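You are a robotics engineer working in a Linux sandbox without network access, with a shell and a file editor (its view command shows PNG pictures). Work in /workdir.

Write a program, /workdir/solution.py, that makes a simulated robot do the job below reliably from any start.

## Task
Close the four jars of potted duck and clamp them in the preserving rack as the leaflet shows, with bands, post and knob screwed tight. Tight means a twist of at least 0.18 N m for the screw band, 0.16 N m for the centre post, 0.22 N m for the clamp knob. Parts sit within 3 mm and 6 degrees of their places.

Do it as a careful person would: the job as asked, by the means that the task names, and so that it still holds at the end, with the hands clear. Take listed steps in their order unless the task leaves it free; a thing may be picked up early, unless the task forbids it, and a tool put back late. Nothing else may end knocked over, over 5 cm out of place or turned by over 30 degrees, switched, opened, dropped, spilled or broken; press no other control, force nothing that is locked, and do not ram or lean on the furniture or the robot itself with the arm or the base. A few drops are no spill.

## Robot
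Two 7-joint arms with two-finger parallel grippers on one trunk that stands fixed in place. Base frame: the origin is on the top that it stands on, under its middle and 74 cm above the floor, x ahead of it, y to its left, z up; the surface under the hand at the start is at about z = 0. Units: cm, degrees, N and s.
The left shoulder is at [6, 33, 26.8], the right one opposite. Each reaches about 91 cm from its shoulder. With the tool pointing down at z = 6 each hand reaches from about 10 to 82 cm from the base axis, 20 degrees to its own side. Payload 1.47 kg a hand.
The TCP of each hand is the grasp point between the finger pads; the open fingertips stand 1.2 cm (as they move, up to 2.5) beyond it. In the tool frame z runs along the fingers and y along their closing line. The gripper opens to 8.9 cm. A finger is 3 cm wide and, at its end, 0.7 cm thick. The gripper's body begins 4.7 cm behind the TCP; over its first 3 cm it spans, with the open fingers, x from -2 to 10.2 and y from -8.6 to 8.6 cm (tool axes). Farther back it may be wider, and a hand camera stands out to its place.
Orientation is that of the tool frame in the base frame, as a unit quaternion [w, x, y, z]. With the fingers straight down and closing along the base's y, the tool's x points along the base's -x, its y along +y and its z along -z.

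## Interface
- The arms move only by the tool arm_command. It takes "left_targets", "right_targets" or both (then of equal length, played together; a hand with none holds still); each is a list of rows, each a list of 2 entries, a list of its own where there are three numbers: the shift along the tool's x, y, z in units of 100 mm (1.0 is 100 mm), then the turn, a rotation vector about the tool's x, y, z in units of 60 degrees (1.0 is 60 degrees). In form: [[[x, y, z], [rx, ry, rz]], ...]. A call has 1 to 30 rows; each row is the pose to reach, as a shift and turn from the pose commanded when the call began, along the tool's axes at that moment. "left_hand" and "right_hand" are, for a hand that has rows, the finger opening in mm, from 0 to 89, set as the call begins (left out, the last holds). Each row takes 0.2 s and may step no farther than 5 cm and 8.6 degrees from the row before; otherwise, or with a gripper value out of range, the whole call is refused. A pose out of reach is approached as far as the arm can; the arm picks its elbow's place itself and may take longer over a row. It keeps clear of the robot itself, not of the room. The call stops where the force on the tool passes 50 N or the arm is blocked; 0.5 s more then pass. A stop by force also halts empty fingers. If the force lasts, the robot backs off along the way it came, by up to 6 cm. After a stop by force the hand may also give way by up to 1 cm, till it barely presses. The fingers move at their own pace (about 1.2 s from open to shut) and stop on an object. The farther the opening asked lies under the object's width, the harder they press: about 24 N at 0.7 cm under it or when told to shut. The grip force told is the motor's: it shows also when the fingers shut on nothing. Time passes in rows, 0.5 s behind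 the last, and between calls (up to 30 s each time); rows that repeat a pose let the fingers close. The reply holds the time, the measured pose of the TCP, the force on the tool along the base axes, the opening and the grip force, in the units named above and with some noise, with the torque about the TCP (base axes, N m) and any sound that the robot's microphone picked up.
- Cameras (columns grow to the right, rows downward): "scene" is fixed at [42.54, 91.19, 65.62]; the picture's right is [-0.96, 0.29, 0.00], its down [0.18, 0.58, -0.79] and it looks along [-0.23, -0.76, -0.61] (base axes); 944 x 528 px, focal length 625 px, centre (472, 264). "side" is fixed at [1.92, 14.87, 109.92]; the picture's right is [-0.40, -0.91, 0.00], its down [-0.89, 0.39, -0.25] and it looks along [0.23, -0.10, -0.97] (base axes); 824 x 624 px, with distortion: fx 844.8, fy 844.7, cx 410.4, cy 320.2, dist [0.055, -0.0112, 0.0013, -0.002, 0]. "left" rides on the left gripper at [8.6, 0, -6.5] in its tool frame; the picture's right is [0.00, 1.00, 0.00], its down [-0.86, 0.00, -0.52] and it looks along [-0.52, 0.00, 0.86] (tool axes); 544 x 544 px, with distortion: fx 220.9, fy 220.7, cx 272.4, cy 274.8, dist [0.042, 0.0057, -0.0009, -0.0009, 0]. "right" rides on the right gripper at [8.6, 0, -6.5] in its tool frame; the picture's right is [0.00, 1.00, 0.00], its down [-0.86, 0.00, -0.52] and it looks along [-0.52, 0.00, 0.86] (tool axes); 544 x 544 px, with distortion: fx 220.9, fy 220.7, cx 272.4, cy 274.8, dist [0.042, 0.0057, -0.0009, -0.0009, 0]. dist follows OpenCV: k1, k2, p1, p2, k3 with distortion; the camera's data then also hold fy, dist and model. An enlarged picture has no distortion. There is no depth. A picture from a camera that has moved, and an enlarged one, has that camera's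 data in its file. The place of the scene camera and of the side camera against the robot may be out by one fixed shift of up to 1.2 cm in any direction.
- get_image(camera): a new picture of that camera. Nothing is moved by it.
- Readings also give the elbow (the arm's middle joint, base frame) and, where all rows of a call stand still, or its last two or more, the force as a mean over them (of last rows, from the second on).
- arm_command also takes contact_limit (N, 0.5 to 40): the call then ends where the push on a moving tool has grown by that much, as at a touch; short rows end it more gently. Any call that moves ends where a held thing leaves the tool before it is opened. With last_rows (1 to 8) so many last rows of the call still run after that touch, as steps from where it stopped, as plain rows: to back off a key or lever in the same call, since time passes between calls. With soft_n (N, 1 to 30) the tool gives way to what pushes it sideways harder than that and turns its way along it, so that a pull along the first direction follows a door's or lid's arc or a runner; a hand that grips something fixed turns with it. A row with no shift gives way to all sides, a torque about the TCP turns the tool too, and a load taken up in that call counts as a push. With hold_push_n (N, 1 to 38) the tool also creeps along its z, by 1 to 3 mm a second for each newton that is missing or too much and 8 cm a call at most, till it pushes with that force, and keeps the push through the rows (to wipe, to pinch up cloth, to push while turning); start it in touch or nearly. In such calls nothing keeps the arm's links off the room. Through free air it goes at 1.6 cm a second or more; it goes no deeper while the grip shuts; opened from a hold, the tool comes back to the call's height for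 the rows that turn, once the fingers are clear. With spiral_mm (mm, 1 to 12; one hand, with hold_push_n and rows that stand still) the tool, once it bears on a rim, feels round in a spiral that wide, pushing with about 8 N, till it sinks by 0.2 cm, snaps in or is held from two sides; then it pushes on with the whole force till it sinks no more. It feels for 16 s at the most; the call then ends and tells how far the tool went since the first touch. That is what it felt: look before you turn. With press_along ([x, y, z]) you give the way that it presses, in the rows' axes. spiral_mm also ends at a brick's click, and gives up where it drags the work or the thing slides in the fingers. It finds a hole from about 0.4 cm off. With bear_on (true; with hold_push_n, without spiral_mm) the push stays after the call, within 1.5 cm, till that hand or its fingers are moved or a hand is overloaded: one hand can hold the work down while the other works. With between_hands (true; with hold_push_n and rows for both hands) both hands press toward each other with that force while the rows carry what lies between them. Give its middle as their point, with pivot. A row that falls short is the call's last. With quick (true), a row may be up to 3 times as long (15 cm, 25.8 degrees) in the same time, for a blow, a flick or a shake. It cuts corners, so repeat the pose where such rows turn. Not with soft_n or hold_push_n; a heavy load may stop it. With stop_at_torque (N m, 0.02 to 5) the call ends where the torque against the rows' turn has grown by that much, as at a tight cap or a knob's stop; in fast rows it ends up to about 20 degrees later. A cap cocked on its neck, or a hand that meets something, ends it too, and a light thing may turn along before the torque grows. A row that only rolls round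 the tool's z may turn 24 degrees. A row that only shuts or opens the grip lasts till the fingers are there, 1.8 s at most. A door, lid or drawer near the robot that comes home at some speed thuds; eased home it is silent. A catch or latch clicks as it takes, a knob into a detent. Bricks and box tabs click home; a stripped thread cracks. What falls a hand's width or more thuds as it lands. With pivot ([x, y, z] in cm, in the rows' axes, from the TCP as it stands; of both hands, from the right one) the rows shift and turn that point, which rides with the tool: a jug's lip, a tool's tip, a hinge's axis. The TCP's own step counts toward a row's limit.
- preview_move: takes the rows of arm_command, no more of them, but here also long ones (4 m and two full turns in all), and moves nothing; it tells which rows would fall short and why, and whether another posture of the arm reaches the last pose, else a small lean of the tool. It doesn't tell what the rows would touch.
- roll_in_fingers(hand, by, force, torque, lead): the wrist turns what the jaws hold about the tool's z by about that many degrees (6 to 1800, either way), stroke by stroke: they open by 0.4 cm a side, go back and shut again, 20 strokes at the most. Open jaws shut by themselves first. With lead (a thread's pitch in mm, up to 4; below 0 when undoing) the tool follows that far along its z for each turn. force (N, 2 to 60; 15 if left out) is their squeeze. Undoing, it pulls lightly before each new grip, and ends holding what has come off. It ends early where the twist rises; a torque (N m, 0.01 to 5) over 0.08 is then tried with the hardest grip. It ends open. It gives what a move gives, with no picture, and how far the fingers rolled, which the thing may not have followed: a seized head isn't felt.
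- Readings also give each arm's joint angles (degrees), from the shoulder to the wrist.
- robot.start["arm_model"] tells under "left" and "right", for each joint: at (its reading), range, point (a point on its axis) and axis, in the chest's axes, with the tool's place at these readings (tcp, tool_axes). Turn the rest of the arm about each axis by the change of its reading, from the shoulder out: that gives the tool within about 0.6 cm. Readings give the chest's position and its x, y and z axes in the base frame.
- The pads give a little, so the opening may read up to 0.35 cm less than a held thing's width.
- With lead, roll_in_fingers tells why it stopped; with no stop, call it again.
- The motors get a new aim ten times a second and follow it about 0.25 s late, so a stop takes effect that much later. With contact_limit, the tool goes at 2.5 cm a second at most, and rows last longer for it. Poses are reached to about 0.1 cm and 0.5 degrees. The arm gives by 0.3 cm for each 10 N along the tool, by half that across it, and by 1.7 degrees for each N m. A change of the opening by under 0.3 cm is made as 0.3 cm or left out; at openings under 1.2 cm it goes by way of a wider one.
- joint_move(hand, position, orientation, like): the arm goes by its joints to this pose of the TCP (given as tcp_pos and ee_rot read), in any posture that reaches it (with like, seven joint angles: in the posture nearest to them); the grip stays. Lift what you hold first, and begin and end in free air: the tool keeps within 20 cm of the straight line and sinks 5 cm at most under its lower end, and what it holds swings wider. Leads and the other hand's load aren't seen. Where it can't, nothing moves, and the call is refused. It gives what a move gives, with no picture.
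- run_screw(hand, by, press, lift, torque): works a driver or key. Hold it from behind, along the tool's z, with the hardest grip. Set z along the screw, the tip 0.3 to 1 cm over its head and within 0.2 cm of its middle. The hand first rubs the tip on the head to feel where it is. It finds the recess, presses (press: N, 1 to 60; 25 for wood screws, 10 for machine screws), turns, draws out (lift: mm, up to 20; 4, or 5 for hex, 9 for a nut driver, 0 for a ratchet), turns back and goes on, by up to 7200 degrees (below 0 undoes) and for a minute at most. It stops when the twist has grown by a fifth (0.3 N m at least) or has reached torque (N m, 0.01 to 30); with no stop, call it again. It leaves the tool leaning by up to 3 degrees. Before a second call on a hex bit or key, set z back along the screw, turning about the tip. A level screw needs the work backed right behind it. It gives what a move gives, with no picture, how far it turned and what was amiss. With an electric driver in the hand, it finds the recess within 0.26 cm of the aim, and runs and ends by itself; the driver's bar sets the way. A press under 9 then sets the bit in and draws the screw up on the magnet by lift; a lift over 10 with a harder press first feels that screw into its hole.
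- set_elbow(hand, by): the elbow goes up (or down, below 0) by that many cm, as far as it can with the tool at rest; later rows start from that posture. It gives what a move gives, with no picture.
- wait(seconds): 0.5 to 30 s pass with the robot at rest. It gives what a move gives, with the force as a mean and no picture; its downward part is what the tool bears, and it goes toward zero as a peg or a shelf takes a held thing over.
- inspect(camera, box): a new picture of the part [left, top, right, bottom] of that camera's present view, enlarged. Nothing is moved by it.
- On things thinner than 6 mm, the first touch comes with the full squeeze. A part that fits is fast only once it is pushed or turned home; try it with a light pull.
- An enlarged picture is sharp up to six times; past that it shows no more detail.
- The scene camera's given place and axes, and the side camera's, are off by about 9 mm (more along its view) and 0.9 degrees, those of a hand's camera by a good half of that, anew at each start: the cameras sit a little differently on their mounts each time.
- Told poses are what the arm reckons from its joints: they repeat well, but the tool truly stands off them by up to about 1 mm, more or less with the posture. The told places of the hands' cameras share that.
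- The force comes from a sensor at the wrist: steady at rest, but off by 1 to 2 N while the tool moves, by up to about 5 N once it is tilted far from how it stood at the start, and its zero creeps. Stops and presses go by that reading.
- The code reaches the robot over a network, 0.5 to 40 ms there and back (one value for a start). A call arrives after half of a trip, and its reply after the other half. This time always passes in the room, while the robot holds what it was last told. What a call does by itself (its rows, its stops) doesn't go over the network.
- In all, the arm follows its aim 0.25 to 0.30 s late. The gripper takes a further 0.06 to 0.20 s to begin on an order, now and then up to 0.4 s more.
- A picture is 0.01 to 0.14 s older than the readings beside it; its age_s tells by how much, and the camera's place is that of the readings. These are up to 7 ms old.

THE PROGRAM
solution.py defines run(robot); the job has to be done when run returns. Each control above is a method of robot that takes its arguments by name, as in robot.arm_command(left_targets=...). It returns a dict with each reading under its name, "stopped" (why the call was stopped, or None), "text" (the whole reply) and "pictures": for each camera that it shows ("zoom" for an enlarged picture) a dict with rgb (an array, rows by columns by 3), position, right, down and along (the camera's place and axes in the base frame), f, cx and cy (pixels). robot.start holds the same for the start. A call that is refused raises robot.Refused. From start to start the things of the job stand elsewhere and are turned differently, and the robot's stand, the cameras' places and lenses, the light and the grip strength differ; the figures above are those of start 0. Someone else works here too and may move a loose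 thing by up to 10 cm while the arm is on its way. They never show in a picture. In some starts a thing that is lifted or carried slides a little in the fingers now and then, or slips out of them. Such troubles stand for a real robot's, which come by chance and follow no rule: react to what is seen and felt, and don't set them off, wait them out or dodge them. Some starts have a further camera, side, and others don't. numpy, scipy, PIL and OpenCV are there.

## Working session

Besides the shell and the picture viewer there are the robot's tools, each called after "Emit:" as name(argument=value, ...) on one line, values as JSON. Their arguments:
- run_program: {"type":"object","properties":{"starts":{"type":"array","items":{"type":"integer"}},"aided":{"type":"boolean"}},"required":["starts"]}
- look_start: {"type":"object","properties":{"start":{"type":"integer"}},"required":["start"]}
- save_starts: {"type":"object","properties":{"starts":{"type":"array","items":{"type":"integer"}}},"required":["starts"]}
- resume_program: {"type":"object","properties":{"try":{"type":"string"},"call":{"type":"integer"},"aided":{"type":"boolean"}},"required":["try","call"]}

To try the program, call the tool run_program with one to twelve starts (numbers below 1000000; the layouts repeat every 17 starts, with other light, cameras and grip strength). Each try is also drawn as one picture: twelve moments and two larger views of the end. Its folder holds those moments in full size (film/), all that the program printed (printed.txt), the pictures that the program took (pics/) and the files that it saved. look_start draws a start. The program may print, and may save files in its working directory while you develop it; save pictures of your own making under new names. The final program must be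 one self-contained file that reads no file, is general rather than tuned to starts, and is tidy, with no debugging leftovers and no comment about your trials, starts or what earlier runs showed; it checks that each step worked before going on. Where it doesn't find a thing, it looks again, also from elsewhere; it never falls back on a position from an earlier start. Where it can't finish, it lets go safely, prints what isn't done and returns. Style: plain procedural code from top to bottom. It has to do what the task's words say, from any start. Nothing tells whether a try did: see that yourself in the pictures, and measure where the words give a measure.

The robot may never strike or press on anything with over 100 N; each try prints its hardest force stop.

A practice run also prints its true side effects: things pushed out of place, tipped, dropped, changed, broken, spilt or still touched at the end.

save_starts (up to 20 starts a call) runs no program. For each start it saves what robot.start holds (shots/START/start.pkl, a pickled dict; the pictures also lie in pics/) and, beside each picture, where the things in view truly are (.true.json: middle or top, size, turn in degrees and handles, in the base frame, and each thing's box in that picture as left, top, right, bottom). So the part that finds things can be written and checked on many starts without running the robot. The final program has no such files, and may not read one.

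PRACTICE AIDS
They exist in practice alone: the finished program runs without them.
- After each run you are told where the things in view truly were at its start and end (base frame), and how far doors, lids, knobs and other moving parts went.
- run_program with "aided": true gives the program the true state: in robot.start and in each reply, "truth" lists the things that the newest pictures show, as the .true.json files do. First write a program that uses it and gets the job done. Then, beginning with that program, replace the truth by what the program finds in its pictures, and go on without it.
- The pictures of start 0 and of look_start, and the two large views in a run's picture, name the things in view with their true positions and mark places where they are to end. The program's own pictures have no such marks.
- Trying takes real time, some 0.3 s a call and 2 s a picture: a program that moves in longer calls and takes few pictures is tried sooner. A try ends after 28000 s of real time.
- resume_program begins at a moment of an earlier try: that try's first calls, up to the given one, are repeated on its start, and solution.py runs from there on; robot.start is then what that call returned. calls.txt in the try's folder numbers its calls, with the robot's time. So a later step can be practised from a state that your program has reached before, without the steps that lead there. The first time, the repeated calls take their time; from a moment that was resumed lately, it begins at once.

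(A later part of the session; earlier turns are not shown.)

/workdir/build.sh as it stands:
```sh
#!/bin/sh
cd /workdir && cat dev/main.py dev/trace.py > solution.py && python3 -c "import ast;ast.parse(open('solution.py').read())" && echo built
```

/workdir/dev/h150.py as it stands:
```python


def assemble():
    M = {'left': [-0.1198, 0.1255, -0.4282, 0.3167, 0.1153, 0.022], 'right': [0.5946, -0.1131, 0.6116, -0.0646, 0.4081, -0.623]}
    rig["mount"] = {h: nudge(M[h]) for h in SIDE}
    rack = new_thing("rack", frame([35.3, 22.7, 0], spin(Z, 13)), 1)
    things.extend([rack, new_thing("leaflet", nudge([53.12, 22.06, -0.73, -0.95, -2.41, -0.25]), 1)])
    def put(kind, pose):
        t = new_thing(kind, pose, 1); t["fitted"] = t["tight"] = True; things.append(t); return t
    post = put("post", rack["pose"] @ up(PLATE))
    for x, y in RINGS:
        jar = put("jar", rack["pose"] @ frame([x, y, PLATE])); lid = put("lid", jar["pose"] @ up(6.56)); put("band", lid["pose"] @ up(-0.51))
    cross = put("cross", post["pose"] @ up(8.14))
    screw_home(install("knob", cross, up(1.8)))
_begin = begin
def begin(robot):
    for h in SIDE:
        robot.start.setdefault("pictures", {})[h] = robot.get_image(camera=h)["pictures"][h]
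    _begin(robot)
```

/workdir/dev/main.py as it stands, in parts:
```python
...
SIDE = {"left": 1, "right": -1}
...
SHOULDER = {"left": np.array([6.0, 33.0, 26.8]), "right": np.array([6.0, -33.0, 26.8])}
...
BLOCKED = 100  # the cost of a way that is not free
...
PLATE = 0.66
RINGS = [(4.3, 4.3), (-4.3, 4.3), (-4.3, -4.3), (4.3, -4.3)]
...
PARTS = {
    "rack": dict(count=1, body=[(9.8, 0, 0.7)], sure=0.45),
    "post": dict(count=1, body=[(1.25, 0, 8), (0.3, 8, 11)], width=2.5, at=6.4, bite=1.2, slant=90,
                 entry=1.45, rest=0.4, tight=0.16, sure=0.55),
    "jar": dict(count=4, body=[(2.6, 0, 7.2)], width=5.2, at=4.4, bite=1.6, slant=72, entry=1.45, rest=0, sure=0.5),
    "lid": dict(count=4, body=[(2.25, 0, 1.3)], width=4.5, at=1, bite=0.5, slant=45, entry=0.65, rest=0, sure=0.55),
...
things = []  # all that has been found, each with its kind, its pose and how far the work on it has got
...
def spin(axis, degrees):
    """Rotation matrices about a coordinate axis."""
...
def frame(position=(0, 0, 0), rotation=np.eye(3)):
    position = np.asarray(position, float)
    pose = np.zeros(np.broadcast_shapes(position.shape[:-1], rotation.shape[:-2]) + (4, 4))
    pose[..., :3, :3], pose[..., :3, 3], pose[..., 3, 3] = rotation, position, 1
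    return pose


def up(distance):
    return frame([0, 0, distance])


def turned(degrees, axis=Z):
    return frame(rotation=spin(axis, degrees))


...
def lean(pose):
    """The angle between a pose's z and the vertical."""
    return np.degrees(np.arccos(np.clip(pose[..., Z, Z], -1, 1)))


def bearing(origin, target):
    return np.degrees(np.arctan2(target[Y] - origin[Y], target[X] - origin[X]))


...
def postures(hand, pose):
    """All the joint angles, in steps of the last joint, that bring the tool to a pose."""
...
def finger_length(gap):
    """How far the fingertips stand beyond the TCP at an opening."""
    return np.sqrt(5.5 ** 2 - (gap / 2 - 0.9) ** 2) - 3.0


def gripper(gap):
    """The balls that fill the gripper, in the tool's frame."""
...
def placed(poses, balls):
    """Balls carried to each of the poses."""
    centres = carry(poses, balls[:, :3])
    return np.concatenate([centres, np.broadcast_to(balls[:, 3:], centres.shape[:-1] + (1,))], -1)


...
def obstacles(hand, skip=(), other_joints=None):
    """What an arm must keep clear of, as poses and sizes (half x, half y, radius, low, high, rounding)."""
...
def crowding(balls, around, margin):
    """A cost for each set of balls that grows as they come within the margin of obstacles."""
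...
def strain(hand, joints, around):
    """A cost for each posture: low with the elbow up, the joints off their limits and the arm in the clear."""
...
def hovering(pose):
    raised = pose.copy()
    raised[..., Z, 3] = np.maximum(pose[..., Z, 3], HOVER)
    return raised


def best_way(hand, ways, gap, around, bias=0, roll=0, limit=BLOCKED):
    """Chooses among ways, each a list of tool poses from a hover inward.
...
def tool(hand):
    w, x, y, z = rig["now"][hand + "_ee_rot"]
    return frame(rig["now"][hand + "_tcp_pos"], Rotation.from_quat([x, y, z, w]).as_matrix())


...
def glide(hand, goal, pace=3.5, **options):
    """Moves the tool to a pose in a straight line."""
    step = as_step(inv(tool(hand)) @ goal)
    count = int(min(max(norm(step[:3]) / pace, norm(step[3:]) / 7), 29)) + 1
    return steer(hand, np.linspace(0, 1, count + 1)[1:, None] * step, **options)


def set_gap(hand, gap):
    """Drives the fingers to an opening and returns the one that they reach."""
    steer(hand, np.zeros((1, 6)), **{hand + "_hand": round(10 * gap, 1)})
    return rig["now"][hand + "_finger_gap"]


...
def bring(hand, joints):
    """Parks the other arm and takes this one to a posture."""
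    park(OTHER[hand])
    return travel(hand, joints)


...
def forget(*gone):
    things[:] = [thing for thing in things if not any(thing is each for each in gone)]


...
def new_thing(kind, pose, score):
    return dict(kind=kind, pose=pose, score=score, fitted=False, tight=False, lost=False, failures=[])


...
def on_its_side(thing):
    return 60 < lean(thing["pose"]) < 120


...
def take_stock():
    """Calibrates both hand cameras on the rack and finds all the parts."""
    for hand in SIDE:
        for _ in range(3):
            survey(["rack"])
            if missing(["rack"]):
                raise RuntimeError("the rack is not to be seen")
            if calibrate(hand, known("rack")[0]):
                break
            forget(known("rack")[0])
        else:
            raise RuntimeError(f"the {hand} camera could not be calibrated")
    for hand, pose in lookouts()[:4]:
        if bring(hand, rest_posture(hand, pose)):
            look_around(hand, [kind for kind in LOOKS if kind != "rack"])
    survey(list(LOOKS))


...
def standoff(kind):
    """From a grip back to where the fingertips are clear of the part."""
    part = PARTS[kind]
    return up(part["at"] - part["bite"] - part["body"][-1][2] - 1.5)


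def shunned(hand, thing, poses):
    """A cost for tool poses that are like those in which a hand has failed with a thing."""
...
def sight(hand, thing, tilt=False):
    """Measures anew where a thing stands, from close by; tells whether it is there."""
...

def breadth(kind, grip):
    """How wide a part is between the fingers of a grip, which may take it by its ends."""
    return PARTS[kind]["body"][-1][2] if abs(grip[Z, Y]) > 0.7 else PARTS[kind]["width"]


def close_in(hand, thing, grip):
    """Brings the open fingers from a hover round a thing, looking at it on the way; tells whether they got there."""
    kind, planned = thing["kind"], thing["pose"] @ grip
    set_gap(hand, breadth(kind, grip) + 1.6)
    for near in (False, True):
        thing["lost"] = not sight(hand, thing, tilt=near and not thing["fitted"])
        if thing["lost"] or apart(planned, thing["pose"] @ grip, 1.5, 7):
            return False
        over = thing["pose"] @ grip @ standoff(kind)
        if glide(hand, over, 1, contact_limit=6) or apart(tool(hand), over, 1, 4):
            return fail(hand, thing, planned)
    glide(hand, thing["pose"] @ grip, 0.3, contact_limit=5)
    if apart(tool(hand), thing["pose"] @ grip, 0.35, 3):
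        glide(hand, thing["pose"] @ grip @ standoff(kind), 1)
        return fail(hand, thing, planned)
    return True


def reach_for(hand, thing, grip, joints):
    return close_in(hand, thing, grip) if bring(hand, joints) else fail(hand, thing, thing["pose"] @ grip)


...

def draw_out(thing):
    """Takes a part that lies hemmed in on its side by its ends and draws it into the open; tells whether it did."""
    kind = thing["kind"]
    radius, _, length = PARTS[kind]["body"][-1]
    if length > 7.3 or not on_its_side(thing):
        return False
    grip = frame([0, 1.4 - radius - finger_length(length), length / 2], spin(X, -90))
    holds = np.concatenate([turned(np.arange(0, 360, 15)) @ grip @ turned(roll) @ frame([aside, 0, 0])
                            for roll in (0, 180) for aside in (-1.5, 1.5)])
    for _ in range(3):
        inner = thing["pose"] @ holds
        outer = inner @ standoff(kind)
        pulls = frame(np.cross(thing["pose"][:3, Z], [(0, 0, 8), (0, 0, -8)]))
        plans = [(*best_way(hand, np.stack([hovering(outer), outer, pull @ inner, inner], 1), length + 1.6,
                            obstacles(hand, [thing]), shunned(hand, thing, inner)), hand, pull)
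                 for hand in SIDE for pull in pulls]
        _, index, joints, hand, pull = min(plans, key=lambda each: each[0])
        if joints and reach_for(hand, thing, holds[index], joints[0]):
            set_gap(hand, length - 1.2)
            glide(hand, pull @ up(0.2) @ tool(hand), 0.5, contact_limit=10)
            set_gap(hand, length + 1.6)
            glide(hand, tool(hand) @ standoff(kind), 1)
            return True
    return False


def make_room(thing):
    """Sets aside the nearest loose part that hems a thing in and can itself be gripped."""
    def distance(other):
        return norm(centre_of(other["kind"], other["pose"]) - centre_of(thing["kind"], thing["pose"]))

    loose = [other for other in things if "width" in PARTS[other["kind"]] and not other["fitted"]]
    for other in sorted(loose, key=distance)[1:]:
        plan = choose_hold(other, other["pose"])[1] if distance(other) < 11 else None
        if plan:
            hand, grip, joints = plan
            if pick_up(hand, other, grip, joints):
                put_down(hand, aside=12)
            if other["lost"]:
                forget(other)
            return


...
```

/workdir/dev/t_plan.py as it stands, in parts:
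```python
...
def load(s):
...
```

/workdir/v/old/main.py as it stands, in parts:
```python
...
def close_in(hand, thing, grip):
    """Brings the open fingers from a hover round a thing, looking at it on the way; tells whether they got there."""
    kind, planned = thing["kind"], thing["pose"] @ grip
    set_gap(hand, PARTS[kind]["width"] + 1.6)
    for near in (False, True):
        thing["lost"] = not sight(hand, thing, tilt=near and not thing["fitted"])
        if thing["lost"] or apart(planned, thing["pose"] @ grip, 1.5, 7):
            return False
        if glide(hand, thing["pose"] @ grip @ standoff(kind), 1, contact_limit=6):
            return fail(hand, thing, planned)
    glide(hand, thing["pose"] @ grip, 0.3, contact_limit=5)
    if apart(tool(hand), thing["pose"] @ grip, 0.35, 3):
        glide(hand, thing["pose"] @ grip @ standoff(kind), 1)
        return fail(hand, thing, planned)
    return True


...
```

```bash
cd /workdir; cat > dev/t_draw2.py <<'EOF'
import sys; sys.path.insert(0,'dev')
from t_plan import *
import main
rack=load(14)
for t in list(things):
    if t['kind'] not in ('rack','leaflet'): forget(t)
b=np.array([11.83,25.49,2.15]); c=np.array([12.21,26.47,2.17])
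t=new_thing('knob',frame(b,spin(Z,bearing(b,c))@spin(Y,89)),1); things.append(t)
radius,length=1.9,2.1
for gap in (3.7,3.1):
 for bite in (1.4,1.0):
  grip = frame([0, bite - radius - finger_length(length), length / 2], spin(X, -90))
  for roll in (0,180):
    for aside in (-1.5,0,1.5):
        holds=turned(np.arange(0, 360, 15)) @ grip @ turned(roll) @ frame([aside, 0, 0])
        inner=t['pose']@holds; balls=placed(inner,gripper(gap))
        room=(norm(balls[...,:2]-SHOULDER['left'][:2],axis=-1)-balls[...,3]).min(1); low=(balls[...,2]-balls[...,3]).min(1)
        ok=[(round(180-lean(p)),round(float(r),1),round(float(l),1),[len(postures(h,p)) for h in SIDE],[len(postures(h,hovering(p@standoff('knob')))) for h in SIDE]) for p,r,l in zip(inner,room,low) if r>7.5 and l>-0.1]
        print(gap,bite,roll,aside,ok)
EOF
python dev/t_draw2.py | cut -c1-260 | grep -v '\[\]$'
```

```text
3.7 1.4 0 0 [(45, 7.8, 1.1, [317, 113], [264, 109])]
3.7 1.4 0 1.5 [(15, 8.1, 2.0, [196, 105], [295, 124]), (30, 8.7, 1.3, [321, 133], [294, 122]), (45, 8.9, 0.1, [312, 112], [260, 108])]
3.7 1.4 180 -1.5 [(45, 8.9, 0.6, [295, 112], [249, 108]), (60, 8.9, -0.0, [260, 98], [203, 102])]
3.7 1.4 180 0 [(45, 7.8, 1.6, [302, 113], [254, 109]), (60, 8.2, 1.3, [272, 103], [203, 104]), (75, 8.6, 0.1, [222, 82], [208, 101])]
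3.7 1.4 180 1.5 [(75, 8.2, 1.6, [231, 86], [208, 101])]
3.7 1.0 0 0 [(30, 7.7, 2.4, [324, 135], [295, 120]), (45, 8.1, 1.4, [319, 113], [263, 111])]
3.7 1.0 0 1.5 [(15, 8.2, 2.4, [196, 105], [295, 123]), (30, 8.9, 1.6, [322, 133], [294, 121]), (45, 9.2, 0.4, [312, 112], [260, 108])]
3.7 1.0 180 -1.5 [(45, 9.2, 0.9, [295, 112], [249, 108]), (60, 9.3, 0.2, [260, 97], [202, 102])]
3.7 1.0 180 0 [(45, 8.1, 1.9, [304, 113], [252, 111]), (60, 8.6, 1.5, [268, 103], [203, 103]), (75, 8.9, 0.2, [219, 82], [208, 100])]
3.7 1.0 180 1.5 [(60, 7.8, 2.8, [280, 105], [202, 105]), (75, 8.6, 1.7, [228, 86], [208, 101])]
3.1 1.4 0 0 [(30, 7.5, 2.0, [322, 133], [295, 122]), (45, 7.9, 1.1, [317, 113], [264, 109])]
3.1 1.4 0 1.5 [(15, 8.1, 2.0, [196, 105], [295, 124]), (30, 8.8, 1.2, [321, 133], [294, 122]), (45, 8.9, 0.1, [312, 112], [260, 108])]
3.1 1.4 180 -1.5 [(45, 8.9, 0.6, [295, 112], [249, 108]), (60, 9.0, -0.0, [260, 98], [203, 102])]
3.1 1.4 180 0 [(45, 7.9, 1.6, [302, 113], [254, 109]), (60, 8.2, 1.3, [272, 103], [203, 104]), (75, 8.6, 0.1, [222, 82], [208, 101])]
3.1 1.4 180 1.5 [(60, 7.5, 2.5, [280, 105], [202, 105]), (75, 8.2, 1.6, [231, 86], [208, 101])]
3.1 1.0 0 0 [(30, 7.7, 2.3, [324, 135], [295, 120]), (45, 8.1, 1.4, [319, 113], [263, 111])]
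3.1 1.0 0 1.5 [(15, 8.2, 2.4, [196, 105], [295, 123]), (30, 9.0, 1.6, [322, 133], [294, 121]), (45, 9.2, 0.4, [312, 112], [260, 108])]
3.1 1.0 180 -1.5 [(45, 9.2, 0.8, [295, 112], [249, 108]), (60, 9.3, 0.2, [260, 97], [202, 102])]
3.1 1.0 180 0 [(45, 8.1, 1.9, [304, 113], [252, 111]), (60, 8.6, 1.5, [268, 103], [203, 103]), (75, 9.0, 0.2, [219, 82], [208, 100])]
3.1 1.0 180 1.5 [(60, 7.9, 2.7, [280, 105], [202, 105]), (75, 8.6, 1.7, [228, 86], [208, 101])]
```

```bash
cd /workdir; cat > dev/t_draw2.py <<'EOF'
import sys; sys.path.insert(0,'dev')
from t_plan import *
import main
rack=load(14)
for t in list(things):
    if t['kind'] not in ('rack','leaflet'): forget(t)
b=np.array([11.83,25.49,2.15]); c=np.array([12.21,26.47,2.17])
t=new_thing('knob',frame(b,spin(Z,bearing(b,c))@spin(Y,89)),1); things.append(t)
radius,length=1.9,2.1
grip = frame([0, 1.4 - radius - finger_length(length), length / 2], spin(X, -90))
holds = np.concatenate([turned(np.arange(0, 360, 15)) @ grip @ turned(roll) @ frame([aside, 0, 0]) for roll in (0, 180) for aside in (-1.5, 1.5)])
inner=t['pose']@holds; outer=inner@standoff('knob')
pulls = frame(np.cross(t["pose"][:3, Z], [(0, 0, 8), (0, 0, -8)])); print(pulls[:,:3,3])
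for h in SIDE:
  around=obstacles(h,[t])
  C=np.array([crowding(placed(p[:,None],gripper(3.7)),around,2) for p in (hovering(outer),outer,pulls[0]@inner,pulls[1]@inner,inner)]).T
  for k in np.where(C[:,-1]<BLOCKED)[0]:
    q=postures(h,inner[k]); s=strain(h,q,around) if len(q) else [999]
    print(h,k,'lean %.0f'%(180-lean(inner[k])),C[k].round(),'strain %.0f'%min(s))
def rf(hand,thing,grip,joints):
    p=thing['pose']@grip; print('    ',hand,'tool',p[:3,3],'lean %.0f'%(180-lean(p)),joints.round()); raise SystemExit
main.reach_for=rf
print(draw_out(t))
EOF
python dev/t_draw2.py | cut -c1-200; grep -c . runs/040_start150/printed.txt; grep -A3 '>> draw_out' runs/040_start150/printed.txt | head -5; grep 'thing ' runs/040_start150/printed.txt | grep -v fitted
```

```text
[[ 7.5 -2.9  0. ]
 [-7.5  2.9  0. ]]
left 43 lean 15 [  1.   1.   0. 120.   4.] strain 11
left 44 lean 30 [  0.   0.   1. 120.   2.] strain 4
left 69 lean 45 [  0.   0.   3. 121.   3.] strain 3
left 70 lean 60 [  0.   0. 111. 119.   6.] strain 2
left 95 lean 75 [  0.   1. 113. 118.   4.] strain 3
right 44 lean 30 [121.   0.   1. 124.   2.] strain 1
right 69 lean 45 [120.   2.   3. 125.   3.] strain 1
right 70 lean 60 [114.   0. 111. 121.   6.] strain 1
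right 95 lean 75 [120.   1. 113. 120.   4.] strain 3
     left tool [15.2 25.3  3.2] lean 45 [  94.  -48.  -57.  145.  -12.  107. -138.]
210
[1520] >> draw_out knob [11.83 25.49  2.15] lean 88.7
[1520] << draw_out False
[1520] >> make_room knob
[1520] << make_room 
--
[1652]    thing rack  [35.3  22.7   0.35] lean 0 score 1.00
[1652]    thing leaflet  [53.12 22.06 -0.73] lean 3 score 1.00
[1652]    thing knob  [12.1  26.49  2.04] lean 89 score 0.75
```

```bash
cd /workdir; python - <<'EOF'
s=open('dev/main.py').read()
old=s[s.index('    for _ in range(3):\n        inner = thing["pose"] @ holds'):s.index('def make_room(thing):')]
new='''    for distance in (8, 6, 4, 3):
        inner = thing["pose"] @ holds
        outer = inner @ standoff(kind)
        pulls = frame(np.cross(thing["pose"][:3, Z], [(0, 0, distance), (0, 0, -distance)]))
        plans = [(*best_way(hand, np.stack([hovering(outer), outer, pull @ inner, inner], 1), length + 1.6,
                            obstacles(hand, [thing]), shunned(hand, thing, inner)), hand, pull)
                 for hand in SIDE for pull in pulls]
        _, index, joints, hand, pull = min(plans, key=lambda each: each[0])
        if joints and reach_for(hand, thing, holds[index], joints[0]):
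            set_gap(hand, length - 1.2)
            glide(hand, pull @ up(0.2) @ tool(hand), 0.5, contact_limit=10)
            set_gap(hand, length + 1.6)
            glide(hand, tool(hand) @ standoff(kind), 1)
            return True
    return False


'''
s=s.replace(old,new)
open('dev/main.py','w').write(s)
t=open('dev/t_draw2.py').read()
t=t.replace("radius,length=1.9,2.1","""radius,length=1.9,2.1
def put(kind, pose):
    t = new_thing(kind, pose, 1); t["fitted"] = t["tight"] = True; things.append(t); return t
rack['pose']=frame([35.3, 22.7, 0], spin(Z, 13))
post = put("post", rack["pose"] @ up(PLATE))
for x, y in RINGS:
    jar = put("jar", rack["pose"] @ frame([x, y, PLATE])); lid = put("lid", jar["pose"] @ up(6.56)); put("band", lid["pose"] @ up(-0.51))
cross = put("cross", post["pose"] @ up(8.14))""").replace("(0, 0, 8), (0, 0, -8)","(0, 0, 4), (0, 0, -4)")
open('dev/t_draw2.py','w').write(t)
EOF
python dev/t_draw2.py | cut -c1-200
```

```text
[[ 3.7 -1.4  0. ]
 [-3.7  1.4  0. ]]
left 43 lean 15 [  1.   1. 116. 120.   4.] strain 11
left 44 lean 30 [  0. 108. 111. 112.   2.] strain 4
left 69 lean 45 [  0. 107. 117. 119.   3.] strain 3
right 44 lean 30 [121. 108. 111. 113.   2.] strain 1
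right 69 lean 45 [120. 107. 117. 121.   3.] strain 1
False
```

```bash
cd /workdir; python - <<'EOF'
s=open('dev/main.py').read()
old=s[s.index('def breadth(kind, grip):'):s.index('def close_in(hand, thing, grip):')]
s=s.replace(old,'').replace('set_gap(hand, breadth(kind, grip) + 1.6)','set_gap(hand, PARTS[kind]["width"] + 1.6)')
old=s[s.index('def draw_out(thing):'):s.index('def make_room(thing):')]
new='''def draw_out(thing):
    """Takes a part that lies hemmed in on its side by its ends and draws it into the open; tells whether it did."""
    radius, _, length = PARTS[thing["kind"]]["body"][-1]
    if length > 7.3 or not on_its_side(thing):
        return False
    grip = frame([0, 1.4 - radius - finger_length(length), length / 2], spin(X, -90))
    holds = np.concatenate([turned(np.arange(0, 360, 15)) @ grip @ turned(roll) @ frame([aside, 0, 0])
                            for roll in (0, 180) for aside in (-1.5, 1.5)])
    inner, plans = thing["pose"] @ holds, []
    for pull in spin(Z, np.arange(0, 360, 30)) @ (8, 0, 0.2):
        ways = np.stack([hovering(inner), up(6) @ inner, frame(pull) @ inner, frame(pull / 2) @ inner, inner], 1)
        plans += [(*best_way(hand, ways, length + 1.6, obstacles(hand, [thing])), hand, pull) for hand in SIDE]
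    _, index, joints, hand, pull = min(plans, key=lambda each: each[0])
    if not (joints and bring(hand, joints[0])):
        return False
    set_gap(hand, length + 1.6)
    if glide(hand, up(3) @ inner[index], 1, contact_limit=6) or not sight(hand, thing, tilt=True):
        return False
    if glide(hand, thing["pose"] @ holds[index], 0.3, contact_limit=5):
        return False
    set_gap(hand, length - 1.2)
    glide(hand, frame(pull) @ tool(hand), 0.5, contact_limit=10)
    set_gap(hand, length + 1.6)
    return True


'''
s=s.replace(old,new)
open('dev/main.py','w').write(s)
t=open('dev/t_draw2.py').read()
t=t[:t.index('grip = frame')]+'''
def br(hand,joints):
    import inspect; L=inspect.currentframe().f_back.f_locals
    print(hand,L['pull'],L['inner'][L['index']][:3,3],'lean %.0f'%(180-lean(L['inner'][L['index']])),joints.round(),min(p[0] for p in L['plans'])); return False
main.bring=br
t0=time.time(); print(draw_out(t),time.time()-t0); forget(t)
for kind,dist in (('knob',8.2),('band',8.6),('jar',8.7)):
    for a in (-80,-45,0,45):
      for skew in (0,25):
        r,_,L=PARTS[kind]['body'][-1]
        c=np.r_[6+dist*np.cos(np.radians(a)),33+dist*np.sin(np.radians(a)),r]
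        t=new_thing(kind,frame(c,spin(Z,a+90+skew)@spin(Y,90))@up(-L/2),1); things.append(t)
        print(kind,a,skew,end=' '); draw_out(t) or print(end=''); forget(t)
'''
open('dev/t_draw2.py','w').write(t)
EOF
python dev/t_draw2.py | cut -c1-150
```

```text
left [-4.  -6.9  0.2] [15.2 25.3  3.2] lean 45 [  90.  -52.  -53.  149.  -11.  107. -136.] 7.012243774444484
False 1.7078461647033691
knob -80 0 left [8.  0.  0.2] [ 7.9 22.2  3.7] lean 30 [ 20. -70.  44. 154.  20. 112. -46.] 7.232837518848487
knob -80 25 left [-0.  -8.   0.2] [ 9.2 22.3  3. ] lean 45 [ 124.  -55.  -53.  150.  -11.  109. -134.] 9.06224141207171
knob -45 0 left [-4.  -6.9  0.2] [13.8 25.2  3.7] lean 30 [-15. -70.  44. 154.  20. 112. -46.] 7.232837518848487
knob -45 25 left [-4.  -6.9  0.2] [14.8 26.1  3. ] lean 45 [  89.  -55.  -53.  150.  -11.  109. -134.] 9.539158588678523
knob 0 0 left [6.9 4.  0.2] [17.  33.   3.7] lean 30 [ 61. -71. -44. 154. -20. 112.  47.] 7.236319221639012
knob 0 25 left [6.9 4.  0.2] [17.1 34.3  3. ] lean 45 [  44.  -55.  -53.  150.  -11.  109. -134.] 9.062241412071696
knob 45 0 left [8.  0.  0.2] [13.6 40.6  4.1] lean 75 [-137.   39.   94.  140.   -8.  119. -145.] 6.894875404359636
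knob 45 25 left [8.  0.  0.2] [12.9 41.8  3. ] lean 45 [  -1.  -55.  -53.  150.  -11.  109. -134.] 9.062241412071717
band -80 0 left [8.  0.  0.2] [ 8.1 20.9  4.1] lean 45 [109. -32. -26. 148.  -5. 106.  12.] 4.986245290946922
band -80 25 left [6.9 4.  0.2] [ 9.6 21.5  4.1] lean 45 [ 77. -31. -14. 149.   2. 105.  12.] 2.4002646366223788
band -45 0 left [-4.  -6.9  0.2] [14.7 24.3  4.1] lean 45 [ 74. -32. -26. 148.  -5. 106.  12.] 3.085496979956055
band -45 25 left [-4.  -6.9  0.2] [15.5 25.7  4.1] lean 45 [  88.  -51.  -53.  149.  -11.  107. -138.] 5.4063033117744235
band 0 0 left [4.  6.9 0.2] [18.2 33.   4.1] lean 45 [ 29. -32. -26. 148.  -5. 106.  12.] 3.2366924908773327
band 0 25 left [6.9 4.  0.2] [17.9 34.5  4.1] lean 45 [ -3. -31. -14. 149.   2. 105.  12.] 2.4002646366223757
band 45 0 left [8.  0.  0.2] [14.7 41.7  4.1] lean 45 [-16. -32. -26. 148.  -5. 106.  12.] 3.085496979956049
band 45 25 left [8.  0.  0.2] [13.3 42.5  4.1] lean 45 [-48. -31. -14. 149.   2. 105.  12.] 2.400264636622389
jar -80 0 left [ 4.  -6.9  0.2] [ 7.7 23.4  5.8] lean 45 [ 84. -34.  -4. 152.  -1. 107.   2.] 1.2764253811223418
jar -80 25 left [-0.  -8.   0.2] [ 9.3 21.8  3.7] lean 45 [ 83. -32. -19. 150.   1. 105.  16.] 3.891536790678265
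jar -45 0 left [-0.  -8.   0.2] [12.9 26.1  5.8] lean 45 [ 49. -34.  -4. 152.  -1. 107.   2.] 1.1980695863307431
jar -45 25 left [-4.  -6.9  0.2] [15.1 25.8  3.7] lean 45 [  89.  -53.  -53.  149.  -11.  108. -136.] 6.465542725317281
jar 0 0 left [4.  6.9 0.2] [15.8 33.   5.8] lean 45 [  4. -34.  -4. 152.  -1. 107.   2.] 1.1980695863307427
jar 0 25 left [4.  6.9 0.2] [17.6 34.3  3.7] lean 45 [  3. -32. -19. 150.   1. 105.  16.] 3.8915367906782747
jar 45 0 left [8.  0.  0.2] [12.9 39.9  5.8] lean 45 [-41. -34.  -4. 152.  -1. 107.   2.] 1.198069586330748
jar 45 25 left [8.  0.  0.2] [13.2 42.1  3.7] lean 45 [-42. -32. -19. 150.   1. 105.  16.] 3.8915367906782694
```

```bash
cd /workdir; cat dev/main.py dev/h150.py dev/trace.py > solution.py
```

```text
(no output)
```

Emit:
resume_program(try="033_start150", call=795)

```text
start 150: the program ran to its end; ended at 1858 s after 133 calls; force stops 0; side effects: none; picture: runs/041_start150/film.png
truly, at the start (base frame, cm): preserving rack middle [35.4, 22.8, 1.0], turned 12.0 degrees; potted duck jar middle [30.1, 42.8, 4.5], turned -172.0 degrees; glass lid middle [22.2, 1.5, 1.3], turned -4.0 degrees; potted duck jar middle [21.4, 43.3, 4.2], turned -173.0 degrees; glass lid middle [16.8, -8.6, 0.7], turned 166.0 degrees; potted duck jar middle [43.1, 48.5, 4.5], turned -166.0 degrees; glass lid middle [25.8, -5.3, 1.6], turned 17.0 degrees; potted duck jar middle [34.0, 61.2, 4.5], turned -166.0 degrees; glass lid middle [13.0, -18.0, 0.7], turned -75.0 degrees; hold-down cross middle [43.8, -1.0, 1.8], turned -90.0 degrees; screw band middle [33.2, 4.0, 2.0], turned 90.0 degrees; screw band middle [50.2, -17.3, 2.0], turned -51.0 degrees; screw band middle [33.2, -11.6, 2.0], turned 90.0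 degrees; screw band middle [33.2, -19.4, 2.0], turned 90.0 degrees; centre post middle [39.8, 58.0, 6.4], turned 90.0 degrees; clamp knob middle [42.1, -17.4, 2.0], turned 140.0 degrees
truly, at the end (base frame, cm): preserving rack middle [35.3, 22.7, 1.0], turned 12.0 degrees; potted duck jar middle [32.0, 17.7, 4.2], turned 145.0 degrees; glass lid middle [32.0, 17.7, 7.9], turned -63.0 degrees; potted duck jar middle [40.3, 19.4, 4.2], turned 18.0 degrees; glass lid middle [30.2, 26.1, 7.9], turned 119.0 degrees; potted duck jar middle [30.2, 26.1, 4.2], turned 131.0 degrees; glass lid middle [38.7, 27.8, 7.9], turned 19.0 degrees; potted duck jar middle [38.7, 27.8, 4.2], turned -105.0 degrees; glass lid middle [40.3, 19.4, 7.9], turned 101.0 degrees; hold-down cross middle [35.3, 22.6, 9.7], turned -78.0 degrees; screw band middle [32.0, 17.7, 7.7], turned 28.0 degrees; screw band middle [38.7, 27.8, 7.7], turned -25.0 degrees; screw band middle [40.3, 19.4, 7.7], turned -37.0 degrees; screw band middle [30.2, 26.1, 7.7], turned -21.0 degrees; centre post middle [35.3, 22.7, 6.2], turned 16.0 degrees; clamp knob middle [35.3, 22.7, 11.6], turned -146.0 degrees
---------------------------------------------------------------------------------------------------------------------------------------------------------------------------------------------------------------------------------------------------------------------------------------------------------------------------------------------------------------------------------------------------------------------------------------------------------------------------------------------------------------------------------------------------------------------------------------------------------------------------------------------------------------------------------------------------------------------------------------------------------------------------------------------------------------------------------------------------------------------------------------------------------------------------------------------------------------------------------------------------------------------------------------------------------------------------------------------------------------------------------------------------------------------------------------------------------------------------------------------------------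------------------------------------------------------------------------------------------------------------------------------------------------------------------------------------------------------------------------------------------------------------------------------------------------------------------------------------------------------------------------------------------------------------------------------------------------------------------------------------------------------------------------------------------------------------------------------------------------------------------------------------------------------------------------------------------------------------------------------------------------------------------------------------------------------------------------------------------------------------------------------------------------------------------------------------------------------------------------------------------------------------------------------------------------------------------------------------------------------------------------------------------------------------------------------------------------------------------------------------------------------------------------------------------------------------------------------------------
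```

```bash
cd /workdir; f=$(ls -d runs/*_start150 | tail -1); grep -v 'thing \|^---\|fit#' $f/printed.txt | grep '>>\|<<\|STOP\|REFUS\|Stopp\|Not d\|FINDS\|heard\|short' | cut -c1-170 | head -40; grep -m1 -A12 '>> draw_out' $f/printed.txt | cut -c1-170
```

```text
[1503] >> install knob
[1503] >> search left knob
[1505] FINDS left knob ['[12.68 27.    2.15] lean 89 0.66 ']
[1520] FINDS left knob ['[12.54 26.35  2.21] lean 87 0.77 ']
[1520] << search 
[1520] >> draw_out knob [12.15 25.38  2.17] lean 87.4
[1556] << draw_out True
[1556] >> search left knob
[1558] FINDS left knob ['[ 8.78 19.18  1.39] lean 91 0.77 ']
[1558] << search 
[1558] >> pick_up left knob [ 8.41 18.19  1.41] lean 91.2 pitch 115
[1588] << pick_up True
[1588] >> pass_over left
[1612] << pass_over True
[1612] >> set_on right
[1621] >> lower_onto right goal [35.19 22.65 10.6 ]
[1626] arm_c r {'contact_limit': 4} [35.25, 22.65, 13.97] q [62, 35, 0, 82, 0, 62, 19] gap 3.67 F [-0.6, 1.1, 0.4] Tz -0.01  STOP stopped in row 11 (right hand): the forc
[1626] << lower_onto True
[1628] << set_on True
[1628] << install 
[1628] >> screw_home knob
[1818] roll_ l {'by': 1800, 'force': 15, 'torque': 0.264, 'lead': 1} [35.34, 22.81, 13.13] q [44, -25, -26, 156, -13, 49, -75] gap 5.6 F [-0.4, 0.3, -0.3] Tz -0.01  STOP 
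[1818] >> twist_tight left knob
[1850] << twist_tight True
[1850] >> gone_down 
[1852] << gone_down True
[1852] << screw_home 
[1520] >> draw_out knob [12.15 25.38  2.17] lean 87.4
[1536] joint r  [27.95, -73.96, 35.98] q [-78, -2, 16, 98, 1, 85, 0] gap 7.2 F [-0.1, 0.2, 0.2] Tz -0.01   
[1538] joint l  [15.05, 25.22, 21.99] q [91, -66, -44, 154, -17, 107, 54] gap 4.95 F [-0.6, 0.0, -0.2] Tz -0.02   
[1539] arm_c l {'left_hand': 37.0} [15.06, 25.23, 21.98] q [90, -66, -43, 154, -17, 107, 54] gap 3.67 F [-0.4, 0.2, -0.4] Tz -0.01   
[1546] arm_c l {'contact_limit': 6} [15.12, 25.24, 7.04] q [91, -56, -69, 168, -39, 82, 50] gap 3.67 F [-0.5, -0.2, 0.0] Tz -0.03   
[1546]   fit#29 knob [11.69 25.61  1.81] lean 90.3 score 0.76 delta [ 0.36  0.51  0.02 -1.34  2.89  0.  ] 
[1546]   fit#30 knob [11.69 25.61  1.82] lean 90.3 score 0.76 delta [ 0.44  0.51  0.04 -1.32  0.31 -0.  ] 
[1549] arm_c l {'contact_limit': 5} [14.71, 25.62, 3.66] q [91, -53, -79, 171, -46, 74, 47] gap 3.67 F [-0.5, -0.1, 0.0] Tz -0.02   
[1550] arm_c l {'left_hand': 9.0} [14.71, 25.62, 3.66] q [91, -53, -79, 171, -46, 74, 47] gap 2.08 F [-0.5, 0.1, -0.1] Tz -0.01   
[1554] arm_c l {'contact_limit': 10} [10.67, 18.68, 3.91] q [113, -50, -81, 170, -39, 62, 61] gap 2.08 F [-0.3, 0.0, -0.4] Tz -0.01   
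[1556] arm_c l {'left_hand': 37.0} [10.67, 18.68, 3.9] q [113, -50, -81, 170, -39, 62, 61] gap 3.73 F [-0.6, -0.1, -0.1] Tz -0.03   
[1556] << draw_out True
[1556] >> search left knob
```

```bash
cd /workdir; ./build.sh; cp dev/main.py dev/main_042.py
```

```text
built
```

Emit:
run_program(starts=[161,162,163,164,165,166,167,168,169,170,171,172])

```text
start 161: the program ran to its end; ended at 1684 s after 822 calls; force stops 0; side effects: none; picture: runs/042_start161/film.png
truly, at the start (base frame, cm): preserving rack middle [33.6, 10.7, 1.0], turned -91.0 degrees; potted duck jar middle [24.8, 39.5, 4.5], turned -159.0 degrees; glass lid middle [26.2, -6.0, 1.6], turned -90.0 degrees; potted duck jar middle [26.6, 27.9, 4.5], turned 97.0 degrees; glass lid middle [23.3, -13.1, 1.6], turned 147.0 degrees; potted duck jar middle [42.9, 40.6, 4.5], turned -64.0 degrees; glass lid middle [11.9, -15.2, 0.7], turned -120.0 degrees; potted duck jar middle [40.7, 28.1, 4.5], turned -8.0 degrees; glass lid middle [13.9, -4.8, 0.7], turned 172.0 degrees; hold-down cross middle [43.8, -11.0, 1.8], turned -90.0 degrees; screw band middle [33.2, -6.0, 2.0], turned 90.0 degrees; screw band middle [33.2, -13.8, 2.0], turned 90.0 degrees; screw band middle [33.2, -21.6, 2.0], turned 90.0 degrees; screw band middle [33.2, -29.4, 2.0], turned 90.0 degrees; centre post middle [39.8, 48.0, 6.4], turned 90.0 degrees; clamp knob middle [39.5, -31.7, 2.0], turned 177.0 degrees
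truly, at the end (base frame, cm): preserving rack middle [33.6, 10.7, 1.0], turned -92.0 degrees; potted duck jar middle [37.7, 6.3, 4.2], turned 52.0 degrees; glass lid middle [38.1, 14.7, 7.9], turned -165.0 degrees; potted duck jar middle [38.1, 14.8, 4.2], turned 22.0 degrees; glass lid middle [29.5, 15.2, 7.9], turned -152.0 degrees; potted duck jar middle [29.1, 6.6, 4.2], turned 30.0 degrees; glass lid middle [37.7, 6.4, 7.9], turned 91.0 degrees; potted duck jar middle [29.5, 15.1, 4.2], turned -82.0 degrees; glass lid middle [29.2, 6.6, 7.9], turned -39.0 degrees; hold-down cross middle [33.6, 10.7, 9.7], turned 88.0 degrees; screw band middle [29.1, 6.6, 7.7], turned 176.0 degrees; screw band middle [37.7, 6.3, 7.7], turned 11.0 degrees; screw band middle [38.1, 14.8, 7.7], turned 161.0 degrees; screw band middle [29.5, 15.1, 7.7], turned -139.0 degrees; centre post middle [33.6, 10.7, 6.2], turned 43.0 degrees; clamp knob middle [33.6, 10.7, 11.6], turned -107.0 degrees
----------------------------------------------------------------------------------------------------------------------------------------------------------------------------------------------------------------------------------------------------------------------------------------------------------------------------------------------------------------------------------------------------------------------------------------------------------------------------------------------------------------------------------------------------------------------------------------------------------------------------------------------------------------------------------------------------------------------------------------------------------------------------------------------------------------------------------------------------------------------------------------------------------------------------------------------------------------------------------------------------------------------------------------------------------------------------------------------------------------------------------------------------------------------------------------------------------------------------------------------------------------------------------------------------------------------------------------------------------------------------------------------------------------------------------------------------------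-----------------------------------------------------------------------------------------------------------------------------------------------------------------------------------------------------------------------------------------------------------------------------------------------------------------------------------------------------------------------------------------------------------------------------------------------------------------------------------------------------------------------------------------------------------------------------------------------------------------------------------------------------------------------------------------------------------------------------------------------------------------------------------------------------------------------------------------------------------------------------------------------------------------------------------------------------------------------------------------------------------------------------------------------------------------------------------------------------------------------------------------

start 162: the program ran to its end; ended at 1718 s after 861 calls; force stops 0; side effects: none; picture: runs/042_start162/film.png
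truly, at the start (base frame, cm): preserving rack middle [36.7, 6.4, 1.0], turned -92.0 degrees; potted duck jar middle [21.2, 35.4, 4.2], turned 10.0 degrees; glass lid middle [22.3, -20.1, 1.4], turned 108.0 degrees; potted duck jar middle [31.6, 32.6, 4.5], turned 5.0 degrees; glass lid middle [15.3, -9.7, 0.7], turned -18.0 degrees; potted duck jar middle [42.4, 34.4, 4.5], turned -32.0 degrees; glass lid middle [26.2, -26.6, 1.6], turned -90.0 degrees; potted duck jar middle [43.7, 25.6, 4.5], turned -117.0 degrees; glass lid middle [22.1, -35.2, 1.3], turned 171.0 degrees; hold-down cross middle [43.8, -16.0, 1.8], turned -90.0 degrees; screw band middle [33.2, -11.0, 2.0], turned 90.0 degrees; screw band middle [33.2, -18.8, 2.0], turned 90.0 degrees; screw band middle [33.2, -26.6, 2.0], turned 90.0 degrees; screw band middle [33.2, -34.4, 2.0], turned 90.0 degrees; centre post middle [39.8, 43.0, 6.4], turned 90.0 degrees; clamp knob middle [43.3, -35.5, 2.0], turned 161.0 degrees
truly, at the end (base frame, cm): preserving rack middle [36.7, 6.4, 1.0], turned -92.0 degrees; potted duck jar middle [40.7, 1.9, 4.2], turned -141.0 degrees; glass lid middle [32.1, 2.3, 7.9], turned -39.0 degrees; potted duck jar middle [32.2, 2.3, 4.2], turned 6.0 degrees; glass lid middle [41.2, 10.6, 7.9], turned 132.0 degrees; potted duck jar middle [32.7, 10.9, 4.2], turned 90.0 degrees; glass lid middle [32.6, 10.9, 7.9], turned -164.0 degrees; potted duck jar middle [41.2, 10.6, 4.2], turned 79.0 degrees; glass lid middle [40.7, 1.9, 7.9], turned 20.0 degrees; hold-down cross middle [36.7, 6.5, 9.7], turned -3.0 degrees; screw band middle [32.7, 10.9, 7.7], turned -138.0 degrees; screw band middle [32.2, 2.3, 7.7], turned 87.0 degrees; screw band middle [41.2, 10.6, 7.7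], turned 145.0 degrees; screw band middle [40.7, 1.9, 7.7], turned -65.0 degrees; centre post middle [36.7, 6.4, 6.2], turned 75.0 degrees; clamp knob middle [36.7, 6.4, 11.6], turned 28.0 degrees
------------------------------------------------------------------------------------------------------------------------------------------------------------------------------------------------------------------------------------------------------------------------------------------------------------------------------------------------------------------------------------------------------------------------------------------------------------------------------------------------------------------------------------------------------------------------------------------------------------------------------------------------------------------------------------------------------------------------------------------------------------------------------------------------------------------------------------------------------------------------------------------------------------------------------------------------------------------------------------------------------------------------------------------------------------------------------------------------------------------------------------------------------------------------------------------------------------------------------------------------------------------------------------------------------------------------------------------------------------------------------------------------------------------------------------------------------------------------------------------------------------------------------------------------------------------------------------------------------------------------------------------------------------------------------------------------------------------------------------------------------------------------------------------------------------------------------------------------------------------------------------------------------------------------------------------------------------------------------------------------------------------------------------------------------------------------------------------------------------------------------------------------------------------------------------------------------------------------------------------------------------------------------------------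---------------------------------------------------------------------------------------------------------------------------------------------------------------------------------------------------------------------------------------------------------------------------------------------------------

start 163: the program ran to its end; ended at 1670 s after 817 calls; force stops 0; side effects: none; picture: runs/042_start163/film.png
truly, at the start (base frame, cm): preserving rack middle [35.4, 12.8, 1.0], turned 82.0 degrees; potted duck jar middle [25.2, 39.8, 4.5], turned 163.0 degrees; glass lid middle [26.2, -6.0, 1.6], turned -90.0 degrees; potted duck jar middle [24.8, 30.6, 4.5], turned -111.0 degrees; glass lid middle [15.2, -9.8, 0.7], turned 62.0 degrees; potted duck jar middle [38.4, 41.3, 4.5], turned -69.0 degrees; glass lid middle [18.2, -18.2, 0.7], turned 42.0 degrees; potted duck jar middle [46.3, 33.3, 4.1], turned 16.0 degrees; glass lid middle [17.0, -28.7, 0.7], turned -179.0 degrees; hold-down cross middle [43.8, -11.0, 1.8], turned -90.0 degrees; screw band middle [33.2, -6.0, 2.0], turned 90.0 degrees; screw band middle [42.8, -23.9, 2.0], turned -159.0 degrees; screw band middle [34.1, -23.5, 2.0], turned -61.0 degrees; screw band middle [36.3, -32.7, 2.0], turned -154.0 degrees; centre post middle [39.3, 48.3, 6.4], turned 91.0 degrees; clamp knob middle [52.2, -27.9, 1.1], turned 76.0 degrees
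truly, at the end (base frame, cm): preserving rack middle [35.5, 12.8, 1.0], turned 82.0 degrees; potted duck jar middle [39.1, 8.0, 4.2], turned -67.0 degrees; glass lid middle [40.5, 16.5, 7.9], turned 24.0 degrees; potted duck jar middle [30.6, 9.1, 4.2], turned 48.0 degrees; glass lid middle [31.9, 17.6, 7.9], turned -169.0 degrees; potted duck jar middle [40.4, 16.4, 4.2], turned 60.0 degrees; glass lid middle [30.6, 9.1, 7.9], turned 155.0 degrees; potted duck jar middle [31.9, 17.6, 4.2], turned -66.0 degrees; glass lid middle [39.1, 7.9, 7.9], turned 120.0 degrees; hold-down cross middle [35.5, 12.8, 9.7], turned -98.0 degrees; screw band middle [39.1, 8.0, 7.7], turned 64.0 degrees; screw band middle [40.4, 16.4, 7.7], turned -95.0 degrees; screw band middle [31.9, 17.6, 7.7], turned 123.0 degrees; screw band middle [30.6, 9.1, 7.7], turned -30.0 degrees; centre post middle [35.5, 12.8, 6.2], turned -114.0 degrees; clamp knob middle [35.5, 12.8, 11.6], turned 42.0 degrees
-----------------------------------------------------------------------------------------------------------------------------------------------------------------------------------------------------------------------------------------------------------------------------------------------------------------------------------------------------------------------------------------------------------------------------------------------------------------------------------------------------------------------------------------------------------------------------------------------------------------------------------------------------------------------------------------------------------------------------------------------------------------------------------------------------------------------------------------------------------------------------------------------------------------------------------------------------------------------------------------------------------------------------------------------------------------------------------------------------------------------------------------------------------------------------------------------------------------------------------------------------------------------------------------------------------------------------------------------------------------------------------------------------------------------------------------------------------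----------------------------------------------------------------------------------------------------------------------------------------------------------------------------------------------------------------------------------------------------------------------------------------------------------------------------------------------------------------------------------------------------------------------------------------------------------------------------------------------------------------------------------------------------------------------------------------------------------------------------------------------------------------------------------------------------------------------------------------------------------------------------------------------------------------------------------------------------------------------------------------------------------------------------------------------------------------------------------------------------------------------------------------------------------------------------------------------------------------------------------------

start 164: the program ran to its end; ended at 1780 s after 852 calls; force stops 0; side effects: none; picture: runs/042_start164/film.png
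truly, at the start (base frame, cm): preserving rack middle [33.4, 10.7, 1.0], turned -96.0 degrees; potted duck jar middle [24.0, 47.8, 4.5], turned 78.0 degrees; glass lid middle [26.1, -8.5, 1.6], turned 174.0 degrees; potted duck jar middle [46.8, 38.5, 4.1], turned -179.0 degrees; glass lid middle [17.1, -19.5, 0.7], turned 30.0 degrees; potted duck jar middle [32.6, 50.5, 4.5], turned 150.0 degrees; glass lid middle [24.9, -28.7, 1.6], turned 180.0 degrees; potted duck jar middle [21.1, 35.5, 4.2], turned -170.0 degrees; glass lid middle [11.7, -6.7, 0.7], turned 96.0 degrees; hold-down cross middle [51.3, -25.4, 1.8], turned 167.0 degrees; screw band middle [33.2, -6.0, 2.0], turned 90.0 degrees; screw band middle [33.2, -13.8, 2.0], turned 90.0 degrees; screw band middle [33.2, -21.6, 2.0], turned 90.0 degrees; screw band middle [37.6, -32.5, 2.0], turned 149.0 degrees; centre post middle [40.6, 47.0, 6.4], turned 85.0 degrees; clamp knob middle [39.1, -25.0, 2.0], turned 0.0 degrees
truly, at the end (base frame, cm): preserving rack middle [33.4, 10.7, 1.0], turned -96.0 degrees; potted duck jar middle [28.6, 6.9, 4.2], turned 178.0 degrees; glass lid middle [38.2, 14.6, 7.9], turned -176.0 degrees; potted duck jar middle [29.6, 15.6, 4.2], turned -179.0 degrees; glass lid middle [37.2, 6.0, 7.9], turned 178.0 degrees; potted duck jar middle [38.2, 14.6, 4.2], turned 93.0 degrees; glass lid middle [29.6, 15.5, 7.9], turned 14.0 degrees; potted duck jar middle [37.2, 6.1, 4.2], turned -131.0 degrees; glass lid middle [28.5, 6.9, 7.9], turned -28.0 degrees; hold-down cross middle [33.5, 10.8, 9.7], turned 173.0 degrees; screw band middle [37.2, 6.1, 7.7], turned 22.0 degrees; screw band middle [28.6, 6.9, 7.7], turned -24.0 degrees; screw band middle [29.6, 15.6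, 7.7], turned -84.0 degrees; screw band middle [38.2, 14.6, 7.7], turned 125.0 degrees; centre post middle [33.4, 10.7, 6.2], turned 153.0 degrees; clamp knob middle [33.4, 10.7, 11.6], turned -110.0 degrees
-------------------------------------------------------------------------------------------------------------------------------------------------------------------------------------------------------------------------------------------------------------------------------------------------------------------------------------------------------------------------------------------------------------------------------------------------------------------------------------------------------------------------------------------------------------------------------------------------------------------------------------------------------------------------------------------------------------------------------------------------------------------------------------------------------------------------------------------------------------------------------------------------------------------------------------------------------------------------------------------------------------------------------------------------------------------------------------------------------------------------------------------------------------------------------------------------------------------------------------------------------------------------------------------------------------------------------------------------------------------------------------------------------------------------------------------------------------------------------------------------------------------------------------------------------------------------------------------------------------------------------------------------------------------------------------------------------------------------------------------------------------------------------------------------------------------------------------------------------------------------------------------------------------------------------------------------------------------------------------------------------------------------------------------------------------------------------------------------------------------------------------------------------------------------------------------------------------------------------------------------------------------------------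--------------------------------------------------------------------------------------------------------------------------------------------------------------------------------------------------------------------------------------------------------------------------------------------------------------------

start 165: the program ran to its end; ended at 1682 s after 800 calls; force stops 0; side effects: none; picture: runs/042_start165/film.png
truly, at the start (base frame, cm): preserving rack middle [30.9, 36.0, 1.0], turned -89.0 degrees; potted duck jar middle [38.9, 66.3, 4.5], turned -150.0 degrees; glass lid middle [21.2, 19.0, 1.6], turned -90.0 degrees; potted duck jar middle [25.3, 74.7, 4.5], turned -65.0 degrees; glass lid middle [20.1, 4.9, 1.6], turned 37.0 degrees; potted duck jar middle [41.8, 75.1, 4.1], turned -42.0 degrees; glass lid middle [1.1, 18.1, 0.7], turned 156.0 degrees; potted duck jar middle [22.2, 52.7, 4.5], turned 160.0 degrees; glass lid middle [10.8, 3.6, 0.7], turned 2.0 degrees; hold-down cross middle [38.8, 14.0, 1.8], turned -90.0 degrees; screw band middle [28.2, 19.0, 2.0], turned 90.0 degrees; screw band middle [28.2, 11.2, 2.0], turned 90.0 degrees; screw band middle [28.2, 3.4, 2.0], turned 90.0 degrees; screw band middle [29.7, -4.3, 2.0], turned 36.0 degrees; centre post middle [34.8, 73.0, 6.4], turned 90.0 degrees; clamp knob middle [46.8, -7.6, 1.1], turned -14.0 degrees
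truly, at the end (base frame, cm): preserving rack middle [31.0, 35.9, 1.0], turned -89.0 degrees; potted duck jar middle [26.7, 31.5, 4.2], turned 6.0 degrees; glass lid middle [26.7, 40.2, 7.9], turned -177.0 degrees; potted duck jar middle [35.2, 40.2, 4.2], turned 132.0 degrees; glass lid middle [35.2, 40.3, 7.9], turned 25.0 degrees; potted duck jar middle [26.7, 40.2, 4.2], turned 98.0 degrees; glass lid middle [35.4, 31.6, 7.9], turned 176.0 degrees; potted duck jar middle [35.4, 31.6, 4.2], turned -1.0 degrees; glass lid middle [26.7, 31.4, 7.9], turned -53.0 degrees; hold-down cross middle [30.9, 35.9, 9.7], turned 0.0 degrees; screw band middle [26.7, 40.2, 7.7], turned -49.0 degrees; screw band middle [35.4, 31.6, 7.7], turned 16.0 degrees; screw band middle [35.2, 40.2, 7.7], turned -138.0 degrees; screw band middle [26.7, 31.5, 7.7], turned -85.0 degrees; centre post middle [31.0, 35.9, 6.2], turned 155.0 degrees; clamp knob middle [31.0, 35.9, 11.6], turned -99.0 degrees
-------------------------------------------------------------------------------------------------------------------------------------------------------------------------------------------------------------------------------------------------------------------------------------------------------------------------------------------------------------------------------------------------------------------------------------------------------------------------------------------------------------------------------------------------------------------------------------------------------------------------------------------------------------------------------------------------------------------------------------------------------------------------------------------------------------------------------------------------------------------------------------------------------------------------------------------------------------------------------------------------------------------------------------------------------------------------------------------------------------------------------------------------------------------------------------------------------------------------------------------------------------------------------------------------------------------------------------------------------------------------------------------------------------------------------------------------------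--------------------------------------------------------------------------------------------------------------------------------------------------------------------------------------------------------------------------------------------------------------------------------------------------------------------------------------------------------------------------------------------------------------------------------------------------------------------------------------------------------------------------------------------------------------------------------------------------------------------------------------------------------------------------------------------------------------------------------------------------------------------------------------------------------------------------------------------------------------------------------------------------------------------------------------------------------------------------------------------------------------------------------------------------------------------------------------------------------------------------------------------

start 166: the program ran to its end; ended at 1635 s after 788 calls; force stops 0; side effects: none; picture: runs/042_start166/film.png
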